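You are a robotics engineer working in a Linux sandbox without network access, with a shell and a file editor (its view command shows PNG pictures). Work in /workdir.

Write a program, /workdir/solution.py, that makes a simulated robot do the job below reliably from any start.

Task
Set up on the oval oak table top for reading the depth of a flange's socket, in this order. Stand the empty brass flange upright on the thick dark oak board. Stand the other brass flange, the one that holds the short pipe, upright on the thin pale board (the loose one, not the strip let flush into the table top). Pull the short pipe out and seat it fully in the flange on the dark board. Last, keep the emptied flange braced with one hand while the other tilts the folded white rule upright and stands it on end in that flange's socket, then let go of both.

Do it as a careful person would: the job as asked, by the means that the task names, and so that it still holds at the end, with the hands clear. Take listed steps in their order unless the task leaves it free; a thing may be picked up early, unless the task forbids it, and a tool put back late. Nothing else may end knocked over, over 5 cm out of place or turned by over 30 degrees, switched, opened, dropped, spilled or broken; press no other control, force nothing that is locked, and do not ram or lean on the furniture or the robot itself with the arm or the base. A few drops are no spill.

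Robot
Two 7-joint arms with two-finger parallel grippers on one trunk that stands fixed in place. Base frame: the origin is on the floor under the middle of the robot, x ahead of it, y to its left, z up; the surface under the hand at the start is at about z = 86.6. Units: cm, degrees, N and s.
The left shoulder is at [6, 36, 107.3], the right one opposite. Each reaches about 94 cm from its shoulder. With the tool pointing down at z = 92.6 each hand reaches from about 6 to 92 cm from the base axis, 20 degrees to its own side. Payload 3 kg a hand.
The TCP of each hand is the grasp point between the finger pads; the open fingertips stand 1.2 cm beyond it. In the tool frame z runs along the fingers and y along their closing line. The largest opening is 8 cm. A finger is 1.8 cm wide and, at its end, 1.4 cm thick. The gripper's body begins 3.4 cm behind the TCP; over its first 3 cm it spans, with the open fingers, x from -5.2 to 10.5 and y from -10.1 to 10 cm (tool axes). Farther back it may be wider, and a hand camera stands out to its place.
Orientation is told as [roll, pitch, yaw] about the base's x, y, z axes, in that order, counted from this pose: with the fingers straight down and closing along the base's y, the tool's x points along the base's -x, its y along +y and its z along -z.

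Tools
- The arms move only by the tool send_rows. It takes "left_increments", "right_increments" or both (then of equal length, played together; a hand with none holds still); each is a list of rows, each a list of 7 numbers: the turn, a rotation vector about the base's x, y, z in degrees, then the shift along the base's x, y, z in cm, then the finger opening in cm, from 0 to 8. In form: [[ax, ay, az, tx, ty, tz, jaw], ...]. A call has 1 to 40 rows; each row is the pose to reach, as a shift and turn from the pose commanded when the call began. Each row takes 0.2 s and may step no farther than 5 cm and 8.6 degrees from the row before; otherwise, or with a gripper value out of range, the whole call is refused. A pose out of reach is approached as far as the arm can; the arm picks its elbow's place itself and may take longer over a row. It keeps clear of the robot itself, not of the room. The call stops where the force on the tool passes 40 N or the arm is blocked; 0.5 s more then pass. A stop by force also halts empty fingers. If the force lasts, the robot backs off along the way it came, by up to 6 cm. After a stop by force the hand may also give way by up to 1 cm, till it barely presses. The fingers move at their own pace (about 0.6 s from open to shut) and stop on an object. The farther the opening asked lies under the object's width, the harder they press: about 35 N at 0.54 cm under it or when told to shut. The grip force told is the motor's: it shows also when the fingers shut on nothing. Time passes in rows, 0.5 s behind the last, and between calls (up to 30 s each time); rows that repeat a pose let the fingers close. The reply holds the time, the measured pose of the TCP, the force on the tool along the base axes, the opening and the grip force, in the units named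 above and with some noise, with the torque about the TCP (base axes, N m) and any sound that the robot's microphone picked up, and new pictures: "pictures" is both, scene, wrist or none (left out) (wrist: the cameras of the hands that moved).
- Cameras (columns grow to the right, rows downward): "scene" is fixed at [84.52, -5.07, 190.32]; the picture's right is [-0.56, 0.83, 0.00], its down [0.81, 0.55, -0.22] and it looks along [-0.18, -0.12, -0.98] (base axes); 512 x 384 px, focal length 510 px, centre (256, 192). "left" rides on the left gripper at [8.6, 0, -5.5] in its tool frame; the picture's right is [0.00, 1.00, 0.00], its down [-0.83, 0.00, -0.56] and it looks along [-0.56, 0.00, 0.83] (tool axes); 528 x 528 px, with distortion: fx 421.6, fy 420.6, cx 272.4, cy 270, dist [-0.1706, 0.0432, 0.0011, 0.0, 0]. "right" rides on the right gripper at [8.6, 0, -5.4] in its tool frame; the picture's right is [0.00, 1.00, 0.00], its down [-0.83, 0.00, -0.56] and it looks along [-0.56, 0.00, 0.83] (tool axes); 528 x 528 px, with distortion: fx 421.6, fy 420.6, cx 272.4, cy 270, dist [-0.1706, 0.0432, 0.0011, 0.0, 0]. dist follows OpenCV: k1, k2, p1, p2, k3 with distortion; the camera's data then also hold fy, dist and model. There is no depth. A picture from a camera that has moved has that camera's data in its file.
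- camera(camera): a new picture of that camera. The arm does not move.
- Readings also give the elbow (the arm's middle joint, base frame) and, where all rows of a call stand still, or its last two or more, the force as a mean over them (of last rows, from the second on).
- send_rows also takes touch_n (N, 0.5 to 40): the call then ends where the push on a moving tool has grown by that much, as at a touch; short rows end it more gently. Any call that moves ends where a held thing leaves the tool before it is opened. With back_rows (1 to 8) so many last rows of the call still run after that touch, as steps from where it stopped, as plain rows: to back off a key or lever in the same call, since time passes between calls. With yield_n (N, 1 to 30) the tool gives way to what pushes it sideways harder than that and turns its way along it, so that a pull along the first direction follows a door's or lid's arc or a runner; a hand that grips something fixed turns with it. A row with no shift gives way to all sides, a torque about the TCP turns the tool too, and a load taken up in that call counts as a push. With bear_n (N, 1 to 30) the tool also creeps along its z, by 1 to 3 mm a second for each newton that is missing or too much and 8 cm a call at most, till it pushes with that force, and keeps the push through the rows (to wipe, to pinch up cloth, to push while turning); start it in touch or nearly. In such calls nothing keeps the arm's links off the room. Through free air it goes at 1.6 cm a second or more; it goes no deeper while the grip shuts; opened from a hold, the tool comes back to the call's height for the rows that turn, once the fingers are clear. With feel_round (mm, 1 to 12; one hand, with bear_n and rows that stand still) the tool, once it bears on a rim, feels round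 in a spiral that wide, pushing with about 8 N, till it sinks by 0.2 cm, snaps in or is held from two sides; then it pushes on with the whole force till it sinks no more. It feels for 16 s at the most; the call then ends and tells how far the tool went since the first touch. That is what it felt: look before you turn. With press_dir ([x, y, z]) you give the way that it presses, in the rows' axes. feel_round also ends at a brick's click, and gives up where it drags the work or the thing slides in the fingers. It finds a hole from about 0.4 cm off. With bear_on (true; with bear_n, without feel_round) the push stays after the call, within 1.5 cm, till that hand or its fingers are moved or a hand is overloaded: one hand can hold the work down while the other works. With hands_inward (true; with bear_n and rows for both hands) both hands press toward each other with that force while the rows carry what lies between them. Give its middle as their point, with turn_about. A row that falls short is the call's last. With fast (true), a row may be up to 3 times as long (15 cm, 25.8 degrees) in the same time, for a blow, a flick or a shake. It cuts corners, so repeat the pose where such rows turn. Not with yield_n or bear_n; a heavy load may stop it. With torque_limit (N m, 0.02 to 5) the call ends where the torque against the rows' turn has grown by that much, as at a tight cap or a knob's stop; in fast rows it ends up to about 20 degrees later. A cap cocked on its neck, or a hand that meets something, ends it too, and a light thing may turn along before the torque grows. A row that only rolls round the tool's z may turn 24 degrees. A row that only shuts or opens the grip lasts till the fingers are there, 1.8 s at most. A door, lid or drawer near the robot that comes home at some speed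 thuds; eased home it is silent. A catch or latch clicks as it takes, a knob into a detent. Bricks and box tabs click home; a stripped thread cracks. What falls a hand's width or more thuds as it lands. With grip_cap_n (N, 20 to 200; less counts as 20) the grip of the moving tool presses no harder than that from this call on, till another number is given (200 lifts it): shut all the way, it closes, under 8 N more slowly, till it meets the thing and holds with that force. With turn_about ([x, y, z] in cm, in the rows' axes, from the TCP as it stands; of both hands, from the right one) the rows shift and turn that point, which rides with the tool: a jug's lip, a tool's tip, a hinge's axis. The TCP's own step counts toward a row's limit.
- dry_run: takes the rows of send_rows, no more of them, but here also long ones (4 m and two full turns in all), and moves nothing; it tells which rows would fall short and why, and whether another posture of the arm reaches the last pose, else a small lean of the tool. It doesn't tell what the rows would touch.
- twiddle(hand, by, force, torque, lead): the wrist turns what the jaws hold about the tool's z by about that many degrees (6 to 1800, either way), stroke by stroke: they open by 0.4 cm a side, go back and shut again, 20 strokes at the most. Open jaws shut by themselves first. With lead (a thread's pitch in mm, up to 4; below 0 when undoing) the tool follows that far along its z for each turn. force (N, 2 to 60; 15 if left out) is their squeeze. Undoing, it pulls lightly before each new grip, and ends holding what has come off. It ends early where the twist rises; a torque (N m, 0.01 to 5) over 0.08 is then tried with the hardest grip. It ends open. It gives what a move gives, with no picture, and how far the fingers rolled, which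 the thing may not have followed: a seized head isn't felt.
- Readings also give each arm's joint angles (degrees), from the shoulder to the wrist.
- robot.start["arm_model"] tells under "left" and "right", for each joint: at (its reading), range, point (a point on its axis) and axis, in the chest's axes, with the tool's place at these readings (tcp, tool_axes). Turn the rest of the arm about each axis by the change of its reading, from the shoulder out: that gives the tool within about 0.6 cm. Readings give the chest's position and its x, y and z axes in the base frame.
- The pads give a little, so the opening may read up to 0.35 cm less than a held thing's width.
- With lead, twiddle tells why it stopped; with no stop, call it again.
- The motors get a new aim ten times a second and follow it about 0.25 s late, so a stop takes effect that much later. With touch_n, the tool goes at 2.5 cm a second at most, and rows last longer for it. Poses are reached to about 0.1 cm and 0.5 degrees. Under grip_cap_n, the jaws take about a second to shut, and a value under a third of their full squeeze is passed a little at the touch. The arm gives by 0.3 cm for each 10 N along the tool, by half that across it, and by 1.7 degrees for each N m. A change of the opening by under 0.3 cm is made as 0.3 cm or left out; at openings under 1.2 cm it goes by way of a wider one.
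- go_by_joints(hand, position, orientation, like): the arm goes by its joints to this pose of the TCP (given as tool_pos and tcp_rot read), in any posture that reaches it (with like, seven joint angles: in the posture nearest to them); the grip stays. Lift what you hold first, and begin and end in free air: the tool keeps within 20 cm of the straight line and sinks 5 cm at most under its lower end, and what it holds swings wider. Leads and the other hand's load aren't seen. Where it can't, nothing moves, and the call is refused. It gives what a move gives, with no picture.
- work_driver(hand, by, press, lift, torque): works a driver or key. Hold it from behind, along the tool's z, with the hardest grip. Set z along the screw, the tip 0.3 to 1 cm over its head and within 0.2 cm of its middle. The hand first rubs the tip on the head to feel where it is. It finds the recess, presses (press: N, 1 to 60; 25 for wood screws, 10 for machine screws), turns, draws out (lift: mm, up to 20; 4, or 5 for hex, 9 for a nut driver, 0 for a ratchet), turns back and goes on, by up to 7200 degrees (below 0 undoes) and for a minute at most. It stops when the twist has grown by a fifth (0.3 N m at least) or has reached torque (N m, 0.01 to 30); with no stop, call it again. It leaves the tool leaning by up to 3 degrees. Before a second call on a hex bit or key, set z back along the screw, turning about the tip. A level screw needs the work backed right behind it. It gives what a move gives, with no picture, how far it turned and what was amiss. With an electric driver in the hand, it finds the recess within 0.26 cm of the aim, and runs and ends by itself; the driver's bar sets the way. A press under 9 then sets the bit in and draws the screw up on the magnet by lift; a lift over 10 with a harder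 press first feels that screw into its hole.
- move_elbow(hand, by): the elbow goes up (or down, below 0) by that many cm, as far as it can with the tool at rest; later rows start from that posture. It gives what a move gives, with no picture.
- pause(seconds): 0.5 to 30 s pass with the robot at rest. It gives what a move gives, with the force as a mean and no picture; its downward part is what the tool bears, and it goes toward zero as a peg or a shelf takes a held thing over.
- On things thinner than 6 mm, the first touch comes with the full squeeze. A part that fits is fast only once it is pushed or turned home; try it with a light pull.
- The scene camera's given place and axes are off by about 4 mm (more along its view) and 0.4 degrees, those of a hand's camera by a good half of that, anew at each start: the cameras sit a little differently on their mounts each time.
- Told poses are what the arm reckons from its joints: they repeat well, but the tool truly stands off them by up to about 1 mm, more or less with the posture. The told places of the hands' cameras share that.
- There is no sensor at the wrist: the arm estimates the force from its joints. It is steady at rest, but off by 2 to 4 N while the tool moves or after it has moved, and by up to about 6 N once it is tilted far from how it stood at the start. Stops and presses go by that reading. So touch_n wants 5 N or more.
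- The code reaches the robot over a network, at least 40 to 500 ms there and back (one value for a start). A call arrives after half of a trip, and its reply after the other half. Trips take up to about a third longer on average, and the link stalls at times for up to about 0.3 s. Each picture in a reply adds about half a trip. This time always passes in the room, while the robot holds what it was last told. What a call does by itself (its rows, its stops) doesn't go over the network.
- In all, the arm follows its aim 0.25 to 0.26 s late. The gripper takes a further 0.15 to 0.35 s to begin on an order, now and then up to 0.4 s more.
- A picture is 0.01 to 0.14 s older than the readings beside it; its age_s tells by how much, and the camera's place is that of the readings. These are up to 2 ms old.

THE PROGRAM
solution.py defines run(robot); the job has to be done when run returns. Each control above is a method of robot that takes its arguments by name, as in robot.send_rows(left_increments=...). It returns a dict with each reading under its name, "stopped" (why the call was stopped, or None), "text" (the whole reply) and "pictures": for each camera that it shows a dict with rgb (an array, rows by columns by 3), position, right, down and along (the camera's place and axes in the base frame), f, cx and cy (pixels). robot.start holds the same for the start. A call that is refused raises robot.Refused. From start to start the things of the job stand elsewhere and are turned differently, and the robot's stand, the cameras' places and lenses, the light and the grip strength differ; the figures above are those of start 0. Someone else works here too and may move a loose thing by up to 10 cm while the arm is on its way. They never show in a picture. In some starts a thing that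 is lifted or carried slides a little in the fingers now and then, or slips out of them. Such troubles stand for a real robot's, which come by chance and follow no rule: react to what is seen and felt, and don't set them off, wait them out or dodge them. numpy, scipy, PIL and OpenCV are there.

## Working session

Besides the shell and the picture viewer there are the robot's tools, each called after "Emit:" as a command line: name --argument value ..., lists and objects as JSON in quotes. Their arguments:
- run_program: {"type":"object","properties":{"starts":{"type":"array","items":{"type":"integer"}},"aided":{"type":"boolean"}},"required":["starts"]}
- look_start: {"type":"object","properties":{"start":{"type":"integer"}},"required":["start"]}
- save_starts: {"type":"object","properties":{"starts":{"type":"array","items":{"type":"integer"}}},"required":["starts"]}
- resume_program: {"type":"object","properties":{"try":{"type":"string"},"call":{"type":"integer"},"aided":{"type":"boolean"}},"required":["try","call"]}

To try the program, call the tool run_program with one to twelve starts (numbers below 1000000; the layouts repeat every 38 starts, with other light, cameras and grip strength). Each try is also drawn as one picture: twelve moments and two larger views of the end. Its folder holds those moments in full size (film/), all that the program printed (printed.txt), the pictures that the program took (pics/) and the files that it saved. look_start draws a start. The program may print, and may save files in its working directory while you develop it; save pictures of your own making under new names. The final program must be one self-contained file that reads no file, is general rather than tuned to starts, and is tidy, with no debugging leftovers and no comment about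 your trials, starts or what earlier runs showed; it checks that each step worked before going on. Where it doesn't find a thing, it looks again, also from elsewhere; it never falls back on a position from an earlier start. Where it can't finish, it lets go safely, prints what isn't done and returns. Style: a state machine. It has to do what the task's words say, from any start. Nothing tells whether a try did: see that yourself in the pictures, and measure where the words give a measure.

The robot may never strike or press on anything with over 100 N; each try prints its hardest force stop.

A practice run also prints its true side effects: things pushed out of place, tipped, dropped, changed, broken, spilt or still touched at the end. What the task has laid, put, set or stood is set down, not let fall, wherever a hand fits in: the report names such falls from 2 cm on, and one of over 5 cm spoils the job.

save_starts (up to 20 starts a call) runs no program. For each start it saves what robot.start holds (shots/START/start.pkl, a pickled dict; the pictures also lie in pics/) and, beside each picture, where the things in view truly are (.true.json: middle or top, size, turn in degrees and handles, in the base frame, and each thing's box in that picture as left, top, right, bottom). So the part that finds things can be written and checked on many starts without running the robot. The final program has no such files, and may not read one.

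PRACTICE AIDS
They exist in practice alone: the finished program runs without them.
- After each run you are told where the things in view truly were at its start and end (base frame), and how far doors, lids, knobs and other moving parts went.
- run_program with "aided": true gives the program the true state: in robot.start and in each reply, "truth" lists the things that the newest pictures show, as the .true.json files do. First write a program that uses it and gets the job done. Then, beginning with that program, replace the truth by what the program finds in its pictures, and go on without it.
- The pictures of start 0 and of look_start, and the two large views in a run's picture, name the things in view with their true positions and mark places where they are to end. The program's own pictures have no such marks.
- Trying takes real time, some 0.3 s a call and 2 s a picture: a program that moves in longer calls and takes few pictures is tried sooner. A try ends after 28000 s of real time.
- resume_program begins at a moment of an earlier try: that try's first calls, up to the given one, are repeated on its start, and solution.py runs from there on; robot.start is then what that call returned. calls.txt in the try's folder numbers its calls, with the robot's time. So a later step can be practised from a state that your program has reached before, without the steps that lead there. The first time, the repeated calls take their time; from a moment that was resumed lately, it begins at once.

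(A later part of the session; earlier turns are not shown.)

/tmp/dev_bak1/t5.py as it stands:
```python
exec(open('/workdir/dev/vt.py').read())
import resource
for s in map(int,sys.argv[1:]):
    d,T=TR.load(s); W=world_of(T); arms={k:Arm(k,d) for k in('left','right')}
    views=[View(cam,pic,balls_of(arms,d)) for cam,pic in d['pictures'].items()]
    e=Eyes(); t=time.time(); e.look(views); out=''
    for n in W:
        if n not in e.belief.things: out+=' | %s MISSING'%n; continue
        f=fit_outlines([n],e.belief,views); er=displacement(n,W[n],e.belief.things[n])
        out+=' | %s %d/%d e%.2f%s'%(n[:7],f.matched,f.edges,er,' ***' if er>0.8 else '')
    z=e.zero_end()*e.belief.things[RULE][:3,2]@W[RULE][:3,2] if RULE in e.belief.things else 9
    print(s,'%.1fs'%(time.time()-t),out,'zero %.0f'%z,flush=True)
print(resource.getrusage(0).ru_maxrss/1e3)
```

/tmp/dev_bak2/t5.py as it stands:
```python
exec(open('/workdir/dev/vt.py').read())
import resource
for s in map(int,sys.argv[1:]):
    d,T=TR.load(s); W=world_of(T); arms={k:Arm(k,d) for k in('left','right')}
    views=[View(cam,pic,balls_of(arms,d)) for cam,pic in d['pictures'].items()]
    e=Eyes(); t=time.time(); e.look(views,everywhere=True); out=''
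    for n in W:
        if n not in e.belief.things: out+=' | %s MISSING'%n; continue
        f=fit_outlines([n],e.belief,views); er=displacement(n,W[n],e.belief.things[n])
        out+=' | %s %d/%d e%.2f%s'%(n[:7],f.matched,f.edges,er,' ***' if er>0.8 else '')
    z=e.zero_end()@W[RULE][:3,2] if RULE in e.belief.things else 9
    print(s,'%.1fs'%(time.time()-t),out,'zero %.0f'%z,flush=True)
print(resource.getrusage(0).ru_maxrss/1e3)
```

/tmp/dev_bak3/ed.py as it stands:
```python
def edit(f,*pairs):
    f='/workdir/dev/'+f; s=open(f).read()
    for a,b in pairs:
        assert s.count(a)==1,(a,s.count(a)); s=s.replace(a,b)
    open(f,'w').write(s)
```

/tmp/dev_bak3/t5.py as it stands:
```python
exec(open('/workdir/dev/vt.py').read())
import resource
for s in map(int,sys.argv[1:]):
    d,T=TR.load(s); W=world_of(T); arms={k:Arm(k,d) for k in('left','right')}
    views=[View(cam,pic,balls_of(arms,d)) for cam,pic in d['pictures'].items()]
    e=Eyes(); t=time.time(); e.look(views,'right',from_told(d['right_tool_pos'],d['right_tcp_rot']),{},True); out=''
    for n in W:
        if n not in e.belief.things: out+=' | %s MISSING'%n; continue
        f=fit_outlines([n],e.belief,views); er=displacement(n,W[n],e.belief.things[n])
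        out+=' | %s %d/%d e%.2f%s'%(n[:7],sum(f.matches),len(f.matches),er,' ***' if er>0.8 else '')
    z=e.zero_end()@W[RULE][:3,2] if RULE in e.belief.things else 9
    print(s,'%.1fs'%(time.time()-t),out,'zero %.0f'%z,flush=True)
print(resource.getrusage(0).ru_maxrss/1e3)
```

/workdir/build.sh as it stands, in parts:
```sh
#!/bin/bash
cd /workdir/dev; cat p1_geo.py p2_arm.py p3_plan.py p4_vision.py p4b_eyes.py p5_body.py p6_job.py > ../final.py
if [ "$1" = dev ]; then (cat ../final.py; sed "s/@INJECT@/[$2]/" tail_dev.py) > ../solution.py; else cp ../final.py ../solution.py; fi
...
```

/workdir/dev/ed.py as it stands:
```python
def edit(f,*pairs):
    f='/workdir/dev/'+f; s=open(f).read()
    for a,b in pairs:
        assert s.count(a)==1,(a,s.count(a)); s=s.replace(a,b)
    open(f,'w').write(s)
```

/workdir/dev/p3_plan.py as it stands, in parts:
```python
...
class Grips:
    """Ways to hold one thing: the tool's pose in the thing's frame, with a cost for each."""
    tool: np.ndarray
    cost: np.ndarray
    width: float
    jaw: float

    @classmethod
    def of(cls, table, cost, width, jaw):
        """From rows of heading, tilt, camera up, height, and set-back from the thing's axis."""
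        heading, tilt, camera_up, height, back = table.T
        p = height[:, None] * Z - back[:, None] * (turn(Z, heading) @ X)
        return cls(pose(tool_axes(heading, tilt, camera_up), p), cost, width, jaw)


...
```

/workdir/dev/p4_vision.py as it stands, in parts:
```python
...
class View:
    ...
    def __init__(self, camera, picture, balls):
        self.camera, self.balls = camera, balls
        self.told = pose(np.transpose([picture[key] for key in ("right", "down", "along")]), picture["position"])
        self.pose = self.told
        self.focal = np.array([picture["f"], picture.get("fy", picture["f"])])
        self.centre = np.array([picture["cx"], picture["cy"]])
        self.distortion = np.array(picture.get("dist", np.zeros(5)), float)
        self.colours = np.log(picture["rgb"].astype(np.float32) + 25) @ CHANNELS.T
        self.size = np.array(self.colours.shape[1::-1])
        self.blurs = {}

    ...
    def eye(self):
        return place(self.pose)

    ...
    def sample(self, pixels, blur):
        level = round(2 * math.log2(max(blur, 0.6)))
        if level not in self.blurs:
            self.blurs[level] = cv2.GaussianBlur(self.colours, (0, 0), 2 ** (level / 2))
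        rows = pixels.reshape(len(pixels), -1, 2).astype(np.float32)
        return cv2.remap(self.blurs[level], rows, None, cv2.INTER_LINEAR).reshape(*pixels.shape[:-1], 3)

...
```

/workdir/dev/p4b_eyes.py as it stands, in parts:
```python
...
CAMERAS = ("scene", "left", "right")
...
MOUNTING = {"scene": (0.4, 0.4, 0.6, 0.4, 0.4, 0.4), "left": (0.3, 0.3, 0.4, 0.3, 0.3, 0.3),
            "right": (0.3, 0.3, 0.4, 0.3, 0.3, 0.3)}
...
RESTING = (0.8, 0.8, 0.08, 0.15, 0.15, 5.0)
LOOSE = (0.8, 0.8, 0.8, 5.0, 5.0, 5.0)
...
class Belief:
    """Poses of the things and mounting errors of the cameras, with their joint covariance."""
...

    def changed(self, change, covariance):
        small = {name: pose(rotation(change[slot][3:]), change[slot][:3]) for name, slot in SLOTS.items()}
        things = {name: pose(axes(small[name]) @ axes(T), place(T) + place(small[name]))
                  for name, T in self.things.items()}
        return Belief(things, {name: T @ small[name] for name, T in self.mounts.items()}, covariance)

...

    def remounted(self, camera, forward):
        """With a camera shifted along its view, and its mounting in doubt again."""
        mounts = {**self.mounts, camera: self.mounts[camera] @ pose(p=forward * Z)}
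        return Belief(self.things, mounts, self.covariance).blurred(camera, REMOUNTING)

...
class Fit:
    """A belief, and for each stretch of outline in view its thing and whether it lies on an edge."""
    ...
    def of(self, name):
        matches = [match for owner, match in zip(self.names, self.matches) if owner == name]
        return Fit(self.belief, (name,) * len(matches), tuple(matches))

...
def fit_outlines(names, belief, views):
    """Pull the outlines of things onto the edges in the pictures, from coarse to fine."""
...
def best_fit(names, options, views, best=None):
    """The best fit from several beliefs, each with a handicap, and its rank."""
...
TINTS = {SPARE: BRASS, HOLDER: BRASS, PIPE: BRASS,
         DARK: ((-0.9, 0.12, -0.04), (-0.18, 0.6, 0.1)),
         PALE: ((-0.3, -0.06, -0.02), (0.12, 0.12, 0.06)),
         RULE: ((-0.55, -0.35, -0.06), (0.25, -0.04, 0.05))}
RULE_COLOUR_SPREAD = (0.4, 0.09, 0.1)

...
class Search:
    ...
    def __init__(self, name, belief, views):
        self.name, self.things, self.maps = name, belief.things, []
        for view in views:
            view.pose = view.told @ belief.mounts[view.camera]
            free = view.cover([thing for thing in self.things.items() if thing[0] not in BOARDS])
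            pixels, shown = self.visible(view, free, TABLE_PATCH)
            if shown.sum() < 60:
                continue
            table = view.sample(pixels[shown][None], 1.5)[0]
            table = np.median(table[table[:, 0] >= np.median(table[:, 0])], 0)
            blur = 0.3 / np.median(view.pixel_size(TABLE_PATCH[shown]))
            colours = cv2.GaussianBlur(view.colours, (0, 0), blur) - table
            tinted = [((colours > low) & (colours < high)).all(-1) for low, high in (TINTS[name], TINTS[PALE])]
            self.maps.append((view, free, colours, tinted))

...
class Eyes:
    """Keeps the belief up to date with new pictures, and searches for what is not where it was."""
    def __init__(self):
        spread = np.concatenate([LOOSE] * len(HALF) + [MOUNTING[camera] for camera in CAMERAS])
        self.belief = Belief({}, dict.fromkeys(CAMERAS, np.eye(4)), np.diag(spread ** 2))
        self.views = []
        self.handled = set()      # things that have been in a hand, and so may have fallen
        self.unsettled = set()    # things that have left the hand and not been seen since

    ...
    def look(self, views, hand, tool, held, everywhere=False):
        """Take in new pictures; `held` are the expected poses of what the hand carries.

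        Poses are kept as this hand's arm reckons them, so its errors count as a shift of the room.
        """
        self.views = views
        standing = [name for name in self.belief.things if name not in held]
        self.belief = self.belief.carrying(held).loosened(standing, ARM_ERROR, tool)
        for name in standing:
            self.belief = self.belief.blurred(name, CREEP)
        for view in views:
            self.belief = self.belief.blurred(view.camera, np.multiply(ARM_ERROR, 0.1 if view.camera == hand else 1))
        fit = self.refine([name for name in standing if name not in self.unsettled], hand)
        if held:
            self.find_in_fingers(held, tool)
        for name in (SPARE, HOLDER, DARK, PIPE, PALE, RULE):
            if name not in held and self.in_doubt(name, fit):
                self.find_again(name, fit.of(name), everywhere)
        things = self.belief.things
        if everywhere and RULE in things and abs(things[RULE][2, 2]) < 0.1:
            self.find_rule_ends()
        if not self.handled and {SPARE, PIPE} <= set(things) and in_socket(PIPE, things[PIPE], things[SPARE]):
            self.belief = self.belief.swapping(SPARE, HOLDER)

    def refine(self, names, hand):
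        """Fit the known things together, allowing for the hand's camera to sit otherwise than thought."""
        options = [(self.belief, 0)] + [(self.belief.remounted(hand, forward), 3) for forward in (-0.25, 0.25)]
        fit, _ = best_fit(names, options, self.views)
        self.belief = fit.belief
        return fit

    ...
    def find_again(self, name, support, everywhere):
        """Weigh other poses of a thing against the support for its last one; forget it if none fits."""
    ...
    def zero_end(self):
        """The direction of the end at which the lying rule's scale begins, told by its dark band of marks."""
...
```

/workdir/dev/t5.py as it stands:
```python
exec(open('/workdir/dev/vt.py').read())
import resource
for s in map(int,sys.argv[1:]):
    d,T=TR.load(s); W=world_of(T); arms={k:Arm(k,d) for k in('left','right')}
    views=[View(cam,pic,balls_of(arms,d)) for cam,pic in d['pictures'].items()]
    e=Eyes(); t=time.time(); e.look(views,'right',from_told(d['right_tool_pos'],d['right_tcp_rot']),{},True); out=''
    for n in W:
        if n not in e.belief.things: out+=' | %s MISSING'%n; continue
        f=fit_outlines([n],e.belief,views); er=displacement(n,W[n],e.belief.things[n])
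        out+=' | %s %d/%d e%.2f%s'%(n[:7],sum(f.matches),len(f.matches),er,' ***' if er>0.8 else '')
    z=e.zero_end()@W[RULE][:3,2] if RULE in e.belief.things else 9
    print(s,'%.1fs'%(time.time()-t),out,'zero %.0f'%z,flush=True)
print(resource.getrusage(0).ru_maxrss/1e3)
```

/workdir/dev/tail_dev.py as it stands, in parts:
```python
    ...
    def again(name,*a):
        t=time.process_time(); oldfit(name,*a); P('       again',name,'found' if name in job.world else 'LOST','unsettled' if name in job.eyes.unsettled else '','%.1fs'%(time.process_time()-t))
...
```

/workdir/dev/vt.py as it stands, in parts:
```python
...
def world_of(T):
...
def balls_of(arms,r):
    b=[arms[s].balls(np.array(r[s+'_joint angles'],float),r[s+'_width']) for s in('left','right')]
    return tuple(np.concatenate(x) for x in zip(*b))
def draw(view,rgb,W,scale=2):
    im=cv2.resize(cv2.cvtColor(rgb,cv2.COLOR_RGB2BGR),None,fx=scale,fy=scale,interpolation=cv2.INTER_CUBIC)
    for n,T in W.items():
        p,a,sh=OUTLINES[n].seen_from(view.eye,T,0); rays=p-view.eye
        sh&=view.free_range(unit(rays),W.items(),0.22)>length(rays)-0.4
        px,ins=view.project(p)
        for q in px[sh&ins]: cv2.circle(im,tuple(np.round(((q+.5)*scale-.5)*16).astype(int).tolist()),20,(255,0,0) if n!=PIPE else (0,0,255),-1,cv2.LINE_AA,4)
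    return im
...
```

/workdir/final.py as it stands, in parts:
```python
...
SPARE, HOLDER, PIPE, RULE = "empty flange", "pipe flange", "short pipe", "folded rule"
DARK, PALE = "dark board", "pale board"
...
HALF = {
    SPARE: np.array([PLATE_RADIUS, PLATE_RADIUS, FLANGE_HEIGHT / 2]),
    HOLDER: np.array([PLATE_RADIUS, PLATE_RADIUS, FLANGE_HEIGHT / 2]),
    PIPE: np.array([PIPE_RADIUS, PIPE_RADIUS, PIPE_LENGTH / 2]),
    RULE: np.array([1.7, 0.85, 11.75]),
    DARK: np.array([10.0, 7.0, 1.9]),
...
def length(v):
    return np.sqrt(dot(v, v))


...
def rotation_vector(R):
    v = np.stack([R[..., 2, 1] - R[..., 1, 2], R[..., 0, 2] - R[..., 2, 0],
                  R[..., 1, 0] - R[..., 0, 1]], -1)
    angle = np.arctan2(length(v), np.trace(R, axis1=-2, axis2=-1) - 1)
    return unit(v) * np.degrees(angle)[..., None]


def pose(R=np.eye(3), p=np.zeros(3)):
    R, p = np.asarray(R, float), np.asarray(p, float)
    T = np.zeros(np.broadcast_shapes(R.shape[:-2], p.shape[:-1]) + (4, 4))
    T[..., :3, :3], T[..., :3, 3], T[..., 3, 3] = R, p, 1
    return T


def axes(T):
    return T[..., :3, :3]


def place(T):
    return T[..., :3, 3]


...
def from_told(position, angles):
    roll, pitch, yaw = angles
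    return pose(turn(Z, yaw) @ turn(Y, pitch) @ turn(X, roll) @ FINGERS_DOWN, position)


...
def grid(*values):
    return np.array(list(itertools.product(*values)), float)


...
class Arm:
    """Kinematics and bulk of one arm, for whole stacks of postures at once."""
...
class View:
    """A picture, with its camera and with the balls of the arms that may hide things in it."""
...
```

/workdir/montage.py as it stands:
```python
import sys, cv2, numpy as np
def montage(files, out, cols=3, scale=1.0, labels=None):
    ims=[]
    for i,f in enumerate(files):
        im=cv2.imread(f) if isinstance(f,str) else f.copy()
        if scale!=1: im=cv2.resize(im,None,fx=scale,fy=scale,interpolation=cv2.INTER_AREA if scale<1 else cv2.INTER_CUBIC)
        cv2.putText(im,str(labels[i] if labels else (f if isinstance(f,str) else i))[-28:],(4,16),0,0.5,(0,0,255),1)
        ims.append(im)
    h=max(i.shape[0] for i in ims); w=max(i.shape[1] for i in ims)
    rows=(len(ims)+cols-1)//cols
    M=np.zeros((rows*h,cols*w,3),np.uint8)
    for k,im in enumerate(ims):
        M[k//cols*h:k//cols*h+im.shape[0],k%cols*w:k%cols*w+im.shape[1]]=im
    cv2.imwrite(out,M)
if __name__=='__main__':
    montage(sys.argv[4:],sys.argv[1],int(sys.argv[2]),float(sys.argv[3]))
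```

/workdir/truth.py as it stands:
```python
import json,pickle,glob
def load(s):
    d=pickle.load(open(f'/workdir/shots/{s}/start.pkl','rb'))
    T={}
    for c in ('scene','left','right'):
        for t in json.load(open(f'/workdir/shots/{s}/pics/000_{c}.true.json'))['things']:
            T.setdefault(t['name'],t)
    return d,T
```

Emit:
save_starts --starts '[220,221,222,223,224,225,226,227,228,229,230,231,232,233,234,235,236,237,238,239]'

```text
shots/220: start.pkl, pics/000_scene.true.json, pics/000_right.true.json, pics/000_left.true.json
shots/221: start.pkl, pics/000_scene.true.json, pics/000_right.true.json, pics/000_left.true.json
shots/222: start.pkl, pics/000_scene.true.json, pics/000_right.true.json, pics/000_left.true.json
shots/223: start.pkl, pics/000_scene.true.json, pics/000_right.true.json, pics/000_left.true.json
shots/224: start.pkl, pics/000_scene.true.json, pics/000_right.true.json, pics/000_left.true.json
shots/225: start.pkl, pics/000_scene.true.json, pics/000_right.true.json, pics/000_left.true.json
shots/226: start.pkl, pics/000_scene.true.json, pics/000_right.true.json, pics/000_left.true.json
shots/227: start.pkl, pics/000_scene.true.json, pics/000_right.true.json, pics/000_left.true.json
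shots/228: start.pkl, pics/000_scene.true.json, pics/000_right.true.json, pics/000_left.true.json
shots/229: start.pkl, pics/000_scene.true.json, pics/000_right.true.json, pics/000_left.true.json
shots/230: start.pkl, pics/000_scene.true.json, pics/000_right.true.json, pics/000_left.true.json
shots/231: start.pkl, pics/000_scene.true.json, pics/000_right.true.json, pics/000_left.true.json
shots/232: start.pkl, pics/000_scene.true.json, pics/000_right.true.json, pics/000_left.true.json
shots/233: start.pkl, pics/000_scene.true.json, pics/000_right.true.json, pics/000_left.true.json
shots/234: start.pkl, pics/000_scene.true.json, pics/000_right.true.json, pics/000_left.true.json
shots/235: start.pkl, pics/000_scene.true.json, pics/000_right.true.json, pics/000_left.true.json
shots/236: start.pkl, pics/000_scene.true.json, pics/000_right.true.json, pics/000_left.true.json
shots/237: start.pkl, pics/000_scene.true.json, pics/000_right.true.json, pics/000_left.true.json
shots/238: start.pkl, pics/000_scene.true.json, pics/000_right.true.json, pics/000_left.true.json
shots/239: start.pkl, pics/000_scene.true.json, pics/000_right.true.json, pics/000_left.true.json
```

Emit:
save_starts --starts '[240,241,242,243,244,245,246,247,248,249,250,251,252,253,254,255,256,257,258,259]'

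```text
shots/240: start.pkl, pics/000_scene.true.json, pics/000_right.true.json, pics/000_left.true.json
shots/241: start.pkl, pics/000_scene.true.json, pics/000_right.true.json, pics/000_left.true.json
shots/242: start.pkl, pics/000_scene.true.json, pics/000_right.true.json, pics/000_left.true.json
shots/243: start.pkl, pics/000_scene.true.json, pics/000_right.true.json, pics/000_left.true.json
shots/244: start.pkl, pics/000_scene.true.json, pics/000_right.true.json, pics/000_left.true.json
shots/245: start.pkl, pics/000_scene.true.json, pics/000_right.true.json, pics/000_left.true.json
shots/246: start.pkl, pics/000_scene.true.json, pics/000_right.true.json, pics/000_left.true.json
shots/247: start.pkl, pics/000_scene.true.json, pics/000_right.true.json, pics/000_left.true.json
shots/248: start.pkl, pics/000_scene.true.json, pics/000_right.true.json, pics/000_left.true.json
shots/249: start.pkl, pics/000_scene.true.json, pics/000_right.true.json, pics/000_left.true.json
shots/250: start.pkl, pics/000_scene.true.json, pics/000_right.true.json, pics/000_left.true.json
shots/251: start.pkl, pics/000_scene.true.json, pics/000_right.true.json, pics/000_left.true.json
shots/252: start.pkl, pics/000_scene.true.json, pics/000_right.true.json, pics/000_left.true.json
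shots/253: start.pkl, pics/000_scene.true.json, pics/000_right.true.json, pics/000_left.true.json
shots/254: start.pkl, pics/000_scene.true.json, pics/000_right.true.json, pics/000_left.true.json
shots/255: start.pkl, pics/000_scene.true.json, pics/000_right.true.json, pics/000_left.true.json
shots/256: start.pkl, pics/000_scene.true.json, pics/000_right.true.json, pics/000_left.true.json
shots/257: start.pkl, pics/000_scene.true.json, pics/000_right.true.json, pics/000_left.true.json
shots/258: start.pkl, pics/000_scene.true.json, pics/000_right.true.json, pics/000_left.true.json
shots/259: start.pkl, pics/000_scene.true.json, pics/000_right.true.json, pics/000_left.true.json
```

Emit:
save_starts --starts '[260,261,262,263,264,265,266,267,268,269,270,271,272,273,274,275,276,277,278,279]'

```text
shots/260: start.pkl, pics/000_scene.true.json, pics/000_right.true.json, pics/000_left.true.json
shots/261: start.pkl, pics/000_scene.true.json, pics/000_right.true.json, pics/000_left.true.json
shots/262: start.pkl, pics/000_scene.true.json, pics/000_right.true.json, pics/000_left.true.json
shots/263: start.pkl, pics/000_scene.true.json, pics/000_right.true.json, pics/000_left.true.json
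shots/264: start.pkl, pics/000_scene.true.json, pics/000_right.true.json, pics/000_left.true.json
shots/265: start.pkl, pics/000_scene.true.json, pics/000_right.true.json, pics/000_left.true.json
shots/266: start.pkl, pics/000_scene.true.json, pics/000_right.true.json, pics/000_left.true.json
shots/267: start.pkl, pics/000_scene.true.json, pics/000_right.true.json, pics/000_left.true.json
shots/268: start.pkl, pics/000_scene.true.json, pics/000_right.true.json, pics/000_left.true.json
shots/269: start.pkl, pics/000_scene.true.json, pics/000_right.true.json, pics/000_left.true.json
shots/270: start.pkl, pics/000_scene.true.json, pics/000_right.true.json, pics/000_left.true.json
shots/271: start.pkl, pics/000_scene.true.json, pics/000_right.true.json, pics/000_left.true.json
shots/272: start.pkl, pics/000_scene.true.json, pics/000_right.true.json, pics/000_left.true.json
shots/273: start.pkl, pics/000_scene.true.json, pics/000_right.true.json, pics/000_left.true.json
shots/274: start.pkl, pics/000_scene.true.json, pics/000_right.true.json, pics/000_left.true.json
shots/275: start.pkl, pics/000_scene.true.json, pics/000_right.true.json, pics/000_left.true.json
shots/276: start.pkl, pics/000_scene.true.json, pics/000_right.true.json, pics/000_left.true.json
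shots/277: start.pkl, pics/000_scene.true.json, pics/000_right.true.json, pics/000_left.true.json
shots/278: start.pkl, pics/000_scene.true.json, pics/000_right.true.json, pics/000_left.true.json
shots/279: start.pkl, pics/000_scene.true.json, pics/000_right.true.json, pics/000_left.true.json
```

```bash
cd /workdir; export OMP_NUM_THREADS=1 OPENBLAS_NUM_THREADS=1; (python3 dev/t5.py $(seq 200 239) > /tmp/a.txt & python3 dev/t5.py $(seq 240 279) > /tmp/b.txt; wait); wc -l /tmp/a.txt /tmp/b.txt; grep -h -E '\*\*\*|MISS|zero [^-]|zero -0' /tmp/a.txt /tmp/b.txt
```

```text
   41 /tmp/a.txt
   41 /tmp/b.txt
   82 total
205 8.6s  | empty f 47/54 e0.35 | pipe fl 35/39 e0.39 | short p 29/30 e0.39 | dark bo 56/57 e0.07 | pale bo 58/61 e0.25 | folded rule MISSING zero 9
210 7.7s  | empty f 49/51 e0.24 | pipe fl 31/32 e0.30 | short p 21/22 e0.28 | dark bo 57/58 e0.36 | pale bo 42/45 e0.18 | folded  43/53 e1.69 *** zero -1
216 7.4s  | empty f 34/51 e0.25 | pipe fl 28/31 e1.62 *** | short p 14/14 e1.54 *** | dark bo 47/57 e0.36 | pale bo 27/42 e0.86 *** | folded rule MISSING zero 9
223 9.1s  | empty f 43/45 e0.25 | pipe fl 28/32 e0.42 | short p 14/14 e0.34 | dark bo 56/57 e0.31 | pale board MISSING | folded  40/60 e0.25 zero -1
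233 10.1s  | empty f 36/37 e0.35 | pipe fl 24/29 e0.41 | short p 14/14 e0.37 | dark bo 57/57 e0.18 | pale board MISSING | folded  49/60 e0.24 zero -1
247 8.1s  | empty f 50/56 e0.67 | pipe fl 38/46 e0.57 | short p 27/30 e0.47 | dark bo 57/58 e0.65 | pale bo 37/55 e0.81 *** | folded  45/54 e1.11 *** zero 1
```

```bash
cd /workdir; export OMP_NUM_THREADS=1 OPENBLAS_NUM_THREADS=1; cat > dev/t20.py <<'EOF'
exec(open('/workdir/dev/vt.py').read())
rows=[]
for s in map(int,sys.argv[1:]):
    d,T=TR.load(s); arms={k:Arm(k,d) for k in('left','right')}
    views=[View(cam,pic,balls_of(arms,d)) for cam,pic in d['pictures'].items()]
    e=Eyes(); e.look(views,'right',from_told(d['right_tool_pos'],d['right_tcp_rot']),{},True); row=[]
    for v in views:
        v.pose=v.told@e.belief.mounts[v.camera]; im=draw(v,d['pictures'][v.camera]['rgb'],e.belief.things,1)
        pad=np.zeros((528,528,3),np.uint8); pad[:im.shape[0],:im.shape[1]]=im; row.append(pad)
    rows.append(np.concatenate(row,1))
cv2.imwrite('/workdir/view/look.png',np.concatenate(rows,0))
EOF
python3 dev/t20.py 205 216 247
```

```text
(no output)
```

View /workdir/view/look.png

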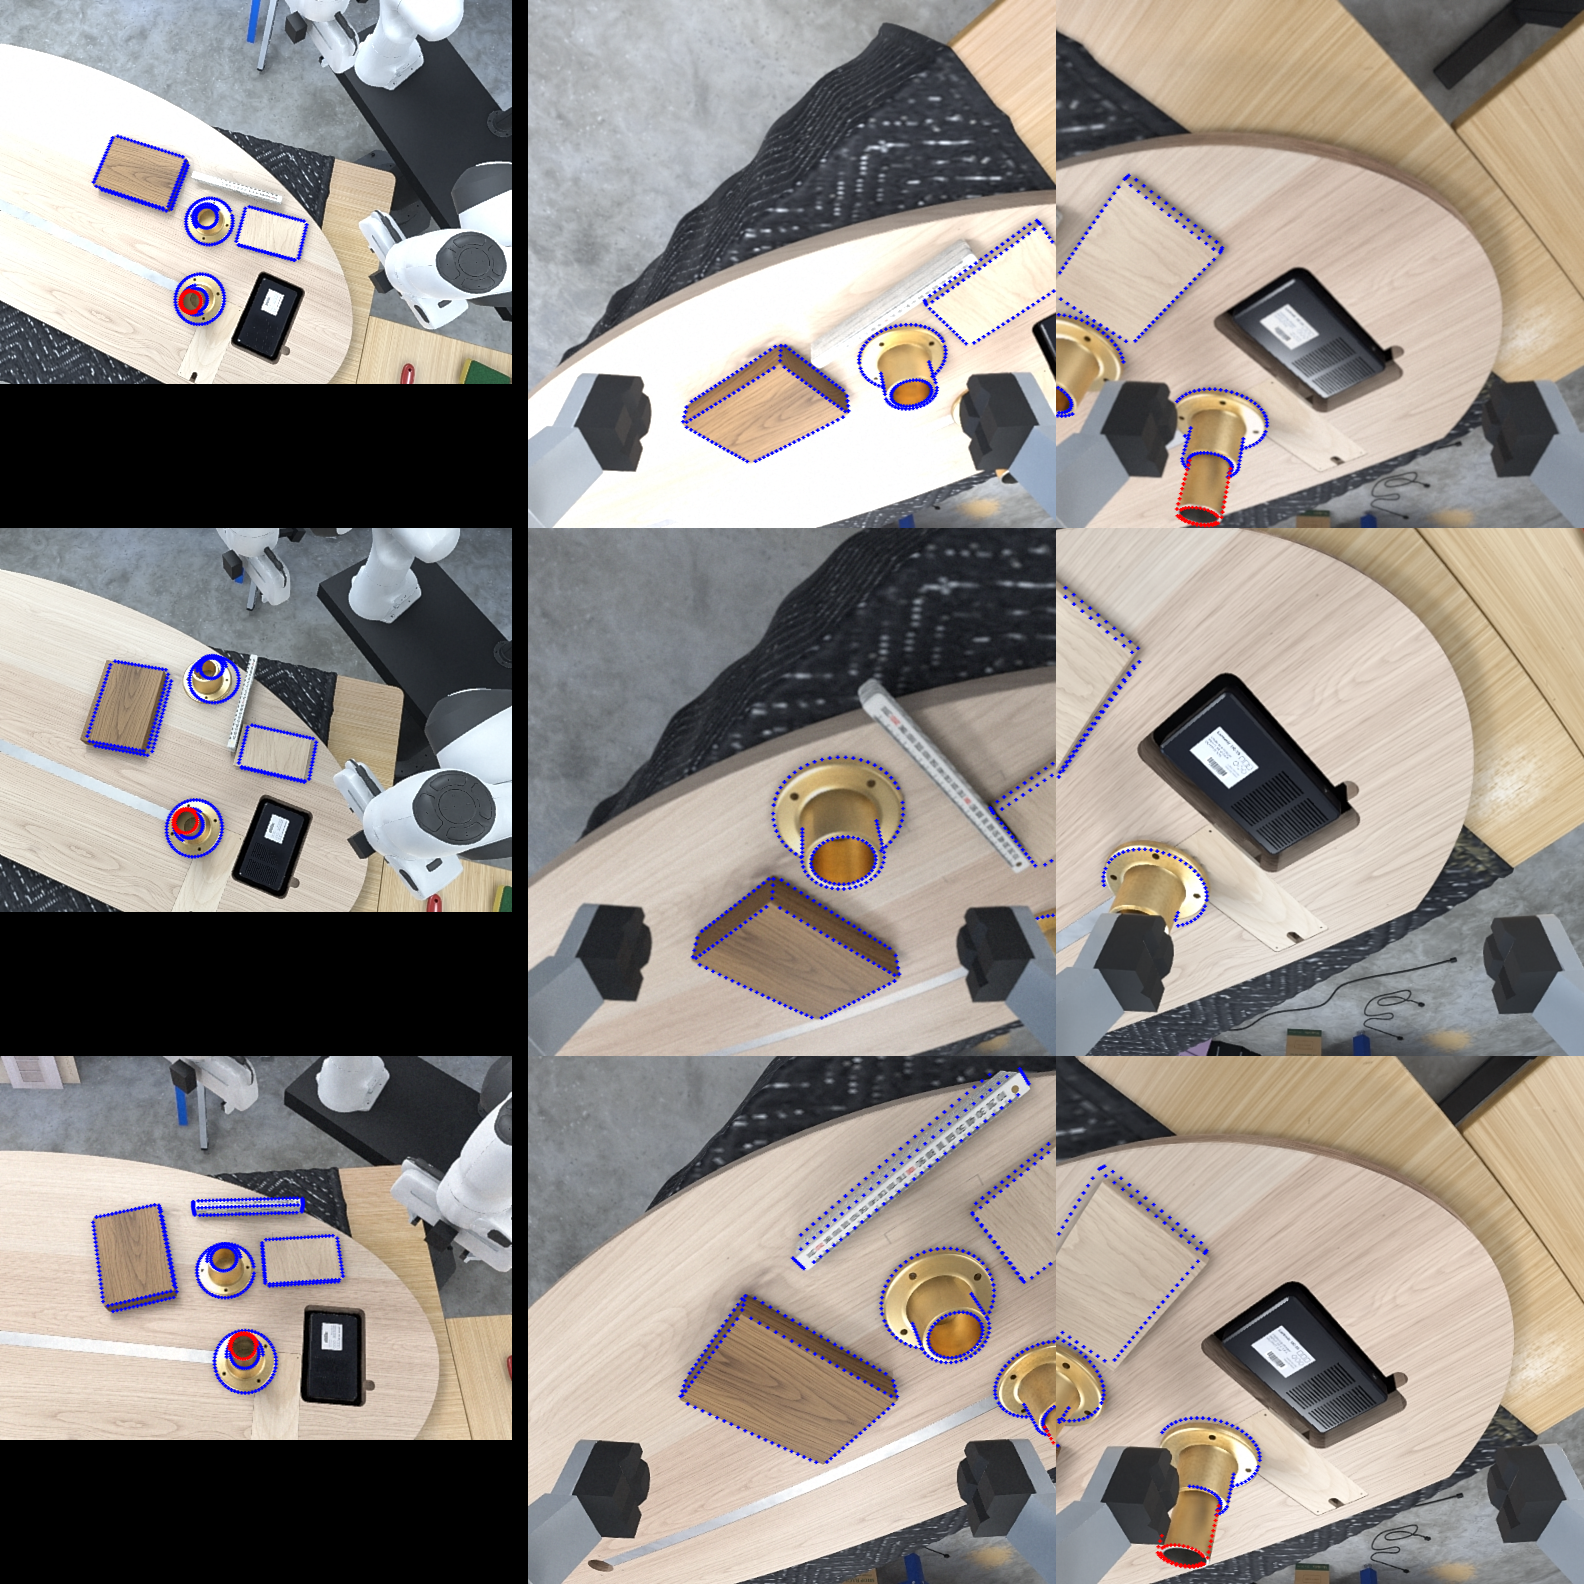

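```bash
cd /workdir; export OMP_NUM_THREADS=1 OPENBLAS_NUM_THREADS=1; python3 dev/t20.py 210 223 233
```

```text
(no output)
```

View /workdir/view/look.png

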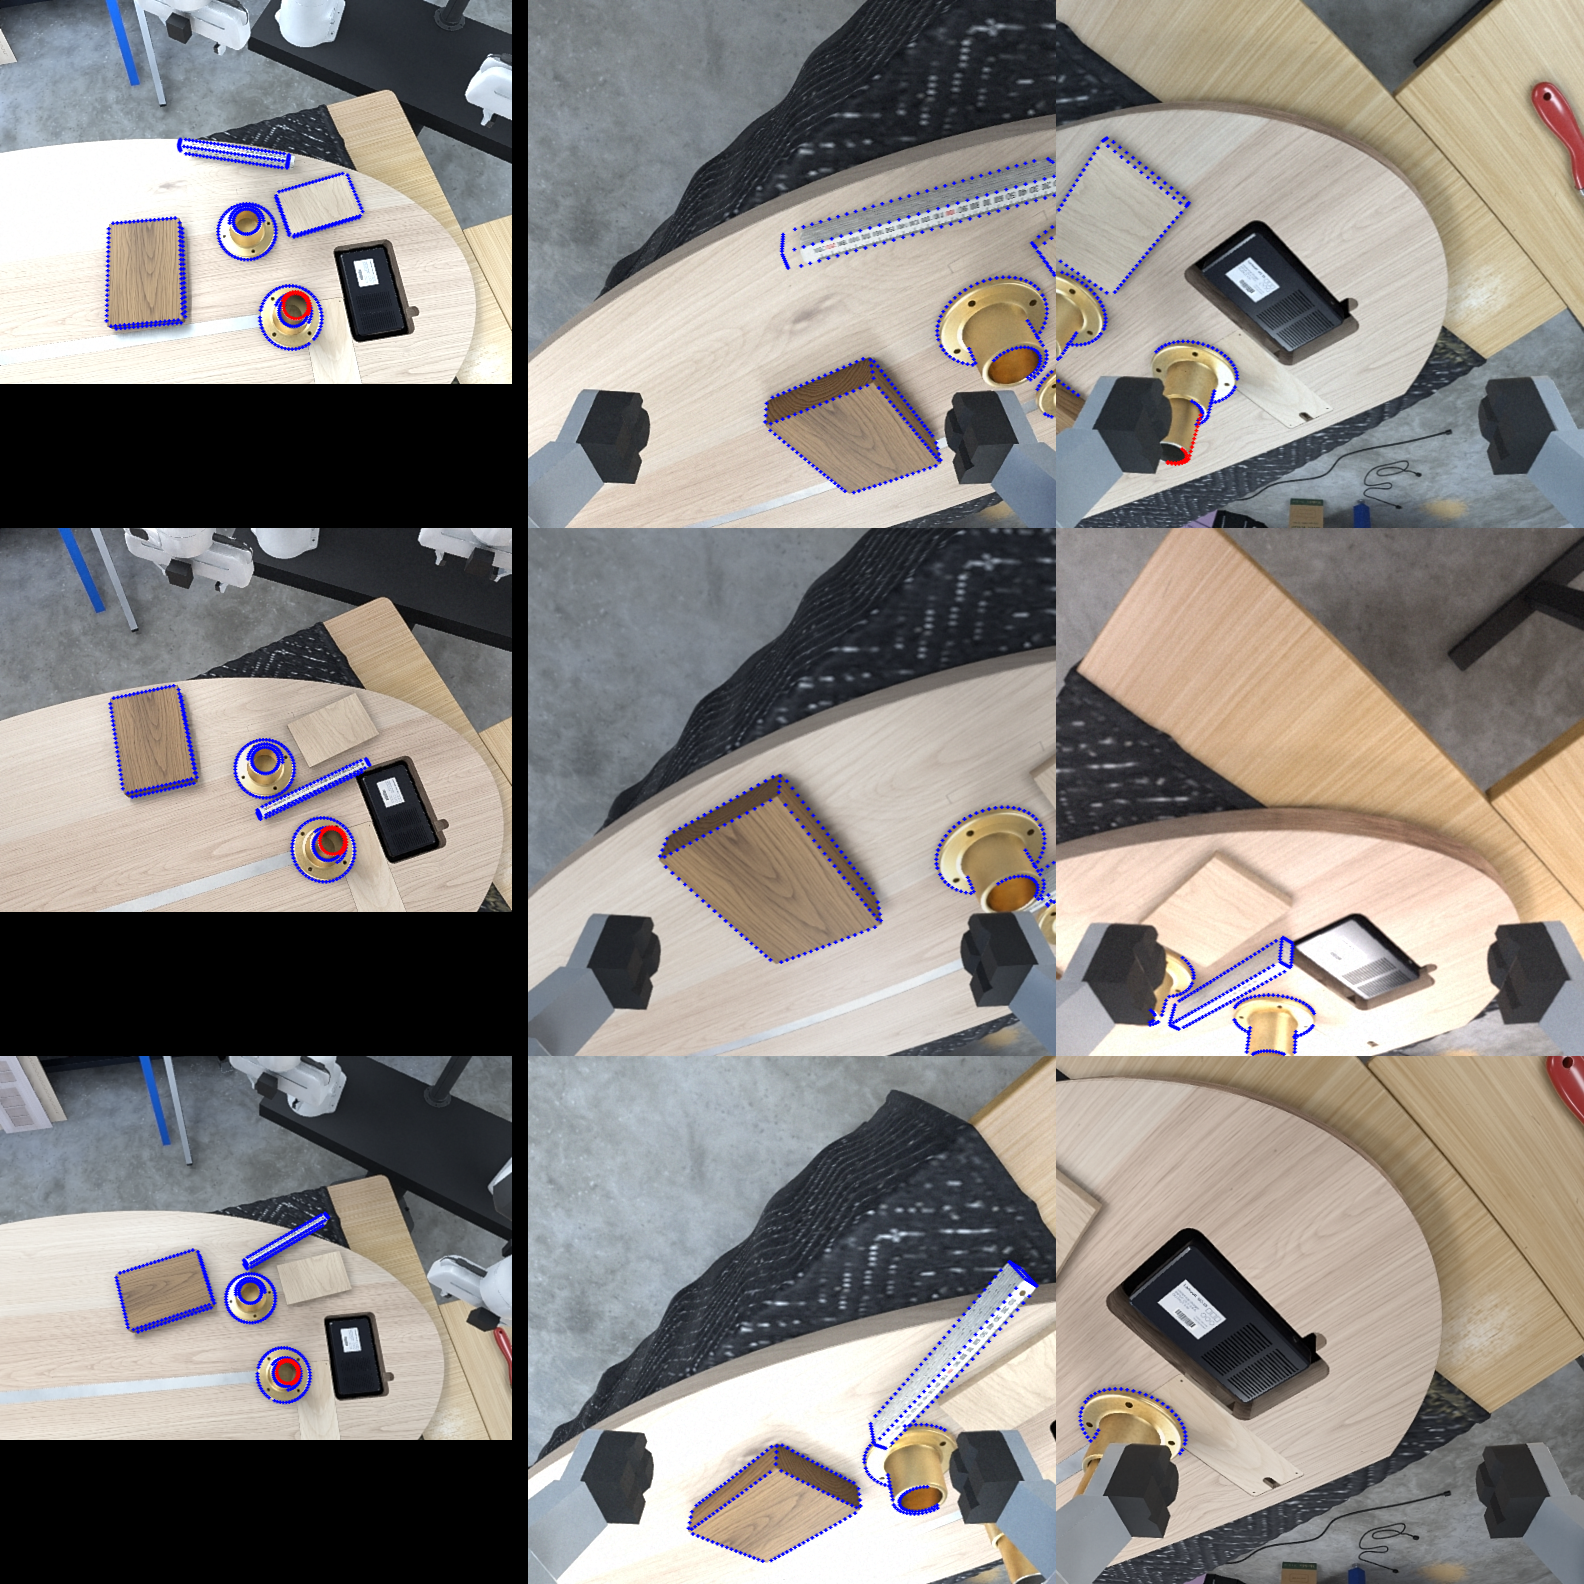

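```bash
cd /workdir; export OMP_NUM_THREADS=1 OPENBLAS_NUM_THREADS=1; cat > /tmp/e.py <<'EOF'
exec(open('/workdir/dev/ed.py').read())
edit('p4_vision.py',
('''        self.size = np.array(self.colours.shape[1::-1])
''','''        self.clipped = picture["rgb"].max(-1) > 248
        self.size = np.array(self.colours.shape[1::-1])
'''))
edit('p4b_eyes.py',
('''RULE_COLOUR_SPREAD =''','''CLIPPING = np.array([0.08, 0.2, 0.03])      # by so much an overexposed table top may read too low
RULE_COLOUR_SPREAD ='''),
('''            table = view.sample(pixels[shown][None], 1.5)[0]
            table = np.median(table[table[:, 0] >= np.median(table[:, 0])], 0)
''','''            table = view.sample(pixels[shown], 1.5)
            table = np.median(table[table[:, 0] >= np.median(table[:, 0])], 0)
            slack = CLIPPING * min(1, 2.5 * view.clipped[tuple(pixels[shown].T[::-1])].mean())
'''),
('''            tinted = [((colours > low) & (colours < high)).all(-1) for low, high in (TINTS[name], TINTS[PALE])]
''','''            tinted = [((colours > low) & (colours < high + slack)).all(-1)
                      for low, high in (TINTS[name], TINTS[PALE])]
'''),
('''    def remounted(self, camera, forward):
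        """With a camera shifted along its view, and its mounting in doubt again."""
        mounts = {**self.mounts, camera: self.mounts[camera] @ pose(p=forward * Z)}''',
'''    def remounted(self, camera, shift):
        """With a camera shifted along its own axes, and its mounting in doubt again."""
        mounts = {**self.mounts, camera: self.mounts[camera] @ pose(p=shift)}'''),
('''        options = [(self.belief, 0)] + [(self.belief.remounted(hand, forward), 3) for forward in (-0.25, 0.25)]
''','''        options = [(self.belief, 0)] + [(self.belief.remounted(hand, z * Z), 3) for z in (-0.25, 0.25)]
'''),
('''    def changed(self, change, covariance):''','''    @classmethod
    def fresh(cls, things):
        """With things at rest at about these poses, and the cameras at about their told places."""
        spread = np.concatenate([RESTING] * len(HALF) + [MOUNTING[camera] for camera in CAMERAS])
        return cls(things, dict.fromkeys(CAMERAS, np.eye(4)), np.diag(spread ** 2))

    def changed(self, change, covariance):'''),
('''        spread = np.concatenate([LOOSE] * len(HALF) + [MOUNTING[camera] for camera in CAMERAS])
        self.belief = Belief({}, dict.fromkeys(CAMERAS, np.eye(4)), np.diag(spread ** 2))
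''','''        self.belief = Belief.fresh({})
'''),
('''        self.views = views
        standing =''','''        self.views = views
        if not self.belief.things:
            self.align_cameras()
        standing ='''),
('''    def refine(self, names, hand):''','''    def align_cameras(self):
        """Find the things that stand out, and by them the cameras' errors, which may be too wide for one fit."""
        for name in (SPARE, HOLDER, DARK):
            self.find_again(name, Fit(self.belief), everywhere=True)
        fresh = Belief.fresh(self.belief.things)
        options = [(fresh.remounted("scene", shift), 0) for shift in grid((0, -1.2, 1.2), (0, -1.2, 1.2), (0,))]
        self.belief = best_fit(list(fresh.things), options, self.views)[0].belief

    def refine(self, names, hand):'''))
EOF
python3 /tmp/e.py; python3 dev/t5.py 205 210 216 223 233 247
```

```text
205 16.0s  | empty f 51/56 e0.16 | pipe fl 33/37 e0.16 | short p 29/30 e0.18 | dark bo 56/57 e0.21 | pale bo 58/61 e0.14 | folded  48/58 e0.22 zero -1
210 15.6s  | empty f 48/51 e0.19 | pipe fl 33/34 e0.22 | short p 21/22 e0.16 | dark bo 57/58 e0.37 | pale bo 42/45 e0.12 | folded  45/54 e1.68 *** zero -1
216 13.0s  | empty f 48/53 e0.29 | pipe fl 16/32 e0.92 *** | short p 14/14 e0.66 | dark bo 56/57 e0.69 | pale bo 37/42 e0.32 | folded  46/56 e0.25 zero -1
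223 12.6s  | empty f 44/46 e0.28 | pipe fl 31/32 e0.37 | short p 14/14 e0.44 | dark bo 57/57 e0.35 | pale bo 44/49 e0.25 | folded  42/60 e0.25 zero -1
233 13.8s  | empty f 36/38 e0.49 | pipe fl 23/27 e0.57 | short p 14/14 e0.59 | dark bo 57/57 e0.46 | pale bo 42/43 e0.41 | folded  49/60 e0.26 zero -1
247 11.8s  | empty f 55/56 e0.09 | pipe fl 43/45 e0.16 | short p 30/30 e0.21 | dark bo 57/58 e0.12 | pale bo 50/55 e0.14 | folded  45/54 e0.49 zero 1
182.86
```

```bash
cd /workdir; export OMP_NUM_THREADS=1 OPENBLAS_NUM_THREADS=1; cat > dev/t21.py <<'EOF'
exec(open('/workdir/dev/vt.py').read())
s=int(sys.argv[1]); d,T=TR.load(s); arms={k:Arm(k,d) for k in('left','right')}; W=world_of(T)
views=[View(cam,pic,balls_of(arms,d)) for cam,pic in d['pictures'].items()]
def show(tag,f):
    b=f.belief; print(tag,'merit %.1f'%f.merit,' '.join('%s %d/%d %s'%(n[:5],sum(f.of(n).matches),len(f.of(n).matches),place(b.things[n])-place(W[n])) for n in b.things),{c:(place(M).round(2).tolist(),rotation_vector(axes(M)).round(2).tolist()) for c,M in b.mounts.items() if c=='scene'})
show('truth',fit_outlines(list(W),Belief.fresh(W),views))
e=Eyes(); e.views=views
for name in (SPARE,HOLDER,DARK): e.find_again(name,Fit(e.belief),True); show(name,fit_outlines(list(e.belief.things),e.belief,views))
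fresh=Belief.fresh(e.belief.things)
for sh in grid((0,-1.2,1.2),(0,-1.2,1.2),(0,)): show(str(sh),fit_outlines(list(fresh.things),fresh.remounted('scene',sh),views))
EOF
python3 dev/t21.py 216; python3 - <<'EOF'
exec(open('/workdir/dev/vt.py').read())
d,T=TR.load(247); arms={k:Arm(k,d) for k in('left','right')}; W=world_of(T)
views=[View(cam,pic,balls_of(arms,d)) for cam,pic in d['pictures'].items()]
e=Eyes(); e.look(views,'right',from_told(d['right_tool_pos'],d['right_tcp_rot']),{},True)
al=e.views
for v in al: e.views=[v]; print(v.camera,e.zero_end()@W[RULE][:3,2])
print(place(e.belief.things[RULE])-place(W[RULE]))
EOF
```

```text
truth merit 71.6 empty 35/51 [-0.05  0.03 -0.02] pipe  22/33 [ 0.1   0.08 -0.01] short 9/14 [-0.13 -0.22  0.  ] dark  46/57 [-0.04 -0.1  -0.01] pale  31/37 [ 0.44 -0.25  0.01] folde 38/51 [-0.13  0.16 -0.01] {'scene': ([0.21, -0.24, -0.11], [0.4, 0.31, 0.07])}
empty flange merit 11.1 empty 34/51 [-0.22  0.09 -0.02] {'scene': ([-0.03, -0.07, 0.02], [0.11, -0.12, 0.03])}
pipe flange merit 23.3 empty 35/51 [-0.43 -0.02 -0.02] pipe  27/35 [ 1.53 -0.32 -0.  ] {'scene': ([-0.03, -0.12, 0.24], [0.21, -0.05, -0.0])}
dark board merit 45.1 empty 35/51 [-0.22  0.11  0.09] pipe  27/34 [ 1.46 -0.43  0.03] dark  47/57 [ 0.32  0.06 -0.13] {'scene': ([-0.03, -0.13, 0.69], [0.19, -0.01, 0.3])}
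[0. 0. 0.] merit 35.6 empty 32/51 [-0.04  0.2   0.07] pipe  20/35 [ 1.18 -0.7   0.02] dark  48/57 [ 0.35  0.11 -0.13] {'scene': ([0.08, -0.14, 0.02], [0.2, 0.11, 0.18])}
[ 0.  -1.2  0. ] merit 46.6 empty 33/51 [-0.08 -0.05  0.06] pipe  27/35 [ 1.13 -0.44  0.02] dark  51/57 [ 0.14 -0.19 -0.12] {'scene': ([0.08, -1.13, -0.01], [-0.14, 0.16, 0.11])}
[0.  1.2 0. ] merit 30.1 empty 34/50 [-0.42 -0.08  0.08] pipe  21/35 [ 1.8  -0.27  0.02] dark  39/57 [-0.09 -0.24 -0.14] {'scene': ([-0.01, 1.06, 0.5], [0.18, -0.07, -0.07])}
[-1.2  0.   0. ] merit 30.6 empty 34/51 [-0.04  0.31  0.08] pipe  16/35 [ 1.22 -0.89  0.02] dark  45/57 [ 0.41  0.26 -0.14] {'scene': ([-1.1, -0.14, 0.13], [0.22, 0.17, 0.16])}
[-1.2 -1.2  0. ] merit 33.6 empty 36/51 [-0.12 -0.08  0.09] pipe  17/35 [ 1.12 -0.28  0.02] dark  45/57 [ 0.3  -0.23 -0.14] {'scene': ([-1.2, -1.19, 0.47], [-0.1, 0.08, 0.11])}
[-1.2  1.2  0. ] merit 25.5 empty 35/51 [-0.19  0.12  0.06] pipe  19/33 [ 1.46 -0.7   0.02] dark  35/57 [ 0.11 -0.02 -0.13] {'scene': ([-1.1, 1.13, -0.18], [0.16, 0.07, -0.03])}
[1.2 0.  0. ] merit 54.2 empty 43/51 [ 0.05 -0.02  0.05] pipe  20/36 [ 0.84 -0.25  0.03] dark  56/57 [ 0.34 -0.25 -0.11] {'scene': ([1.16, -0.17, 0.16], [0.29, 0.0, 0.04])}
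[ 1.2 -1.2  0. ] merit 54.3 empty 44/52 [ 0.01 -0.11  0.06] pipe  20/37 [ 0.78 -0.31  0.03] dark  56/57 [ 0.3  -0.34 -0.11] {'scene': ([1.16, -1.1, 0.11], [-0.16, -0.0, -0.03])}
[1.2 1.2 0. ] merit 33.0 empty 33/50 [-0.09  0.11  0.06] pipe  15/33 [ 1.25 -0.5   0.02] dark  48/57 [ 0.24 -0.   -0.13] {'scene': ([1.22, 0.96, -0.13], [0.4, 0.02, 0.15])}
scene 0.9999934619603194
right 0.9999934619603194
left 0.0
[-0.34 -0.29 -0.02]
```

```bash
cd /workdir; export OMP_NUM_THREADS=1 OPENBLAS_NUM_THREADS=1; cat > /tmp/e.py <<'EOF'
exec(open('/workdir/dev/ed.py').read())
edit('p4b_eyes.py',
('''        """Find the things that stand out, and by them the cameras' errors, which may be too wide for one fit."""
        for name in (SPARE, HOLDER, DARK):
            self.find_again(name, Fit(self.belief), everywhere=True)
        fresh = Belief.fresh(self.belief.things)
        options = [(fresh.remounted("scene", shift), 0) for shift in grid((0, -1.2, 1.2), (0, -1.2, 1.2), (0,))]
        self.belief = best_fit(list(fresh.things), options, self.views)[0].belief
''','''        """Find the things that stand out, and by them the scene camera's error, which one fit may miss."""
        shifts = grid((0, -1.2, 1.2), (0, -1.2, 1.2), (0,))
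        for name in (SPARE, HOLDER, DARK):
            self.find_again(name, Fit(self.belief), everywhere=True)
            fresh = Belief.fresh(self.belief.things)
            options = [(fresh.remounted("scene", shift), 1.5 * length(shift)) for shift in shifts]
            self.belief = best_fit(list(fresh.things), options, self.views)[0].belief
'''))
EOF
python3 /tmp/e.py; (python3 dev/t5.py $(seq 200 239) > /tmp/a.txt & python3 dev/t5.py $(seq 240 279) > /tmp/b.txt; wait); wc -l /tmp/a.txt /tmp/b.txt; grep -h -E '\*\*\*|MISS|zero [^-]|zero -0' /tmp/a.txt /tmp/b.txt; cat /tmp/a.txt /tmp/b.txt | grep -o ' e[0-9.]*[0-9]' | tr -d 'e' | awk '{s+=$1;n++}END{print s/n}'
```

```text
   41 /tmp/a.txt
   41 /tmp/b.txt
   82 total
216 11.9s  | empty f 49/53 e0.11 | pipe fl 30/31 e0.23 | short p 14/14 e0.12 | dark bo 56/57 e0.38 | pale bo 33/41 e0.09 | folded  44/56 e0.37 zero 1
247 12.7s  | empty f 55/56 e0.05 | pipe fl 43/44 e0.03 | short p 30/30 e0.08 | dark bo 57/58 e0.22 | pale bo 50/55 e0.11 | folded  45/54 e0.56 zero 1
0.26025
```

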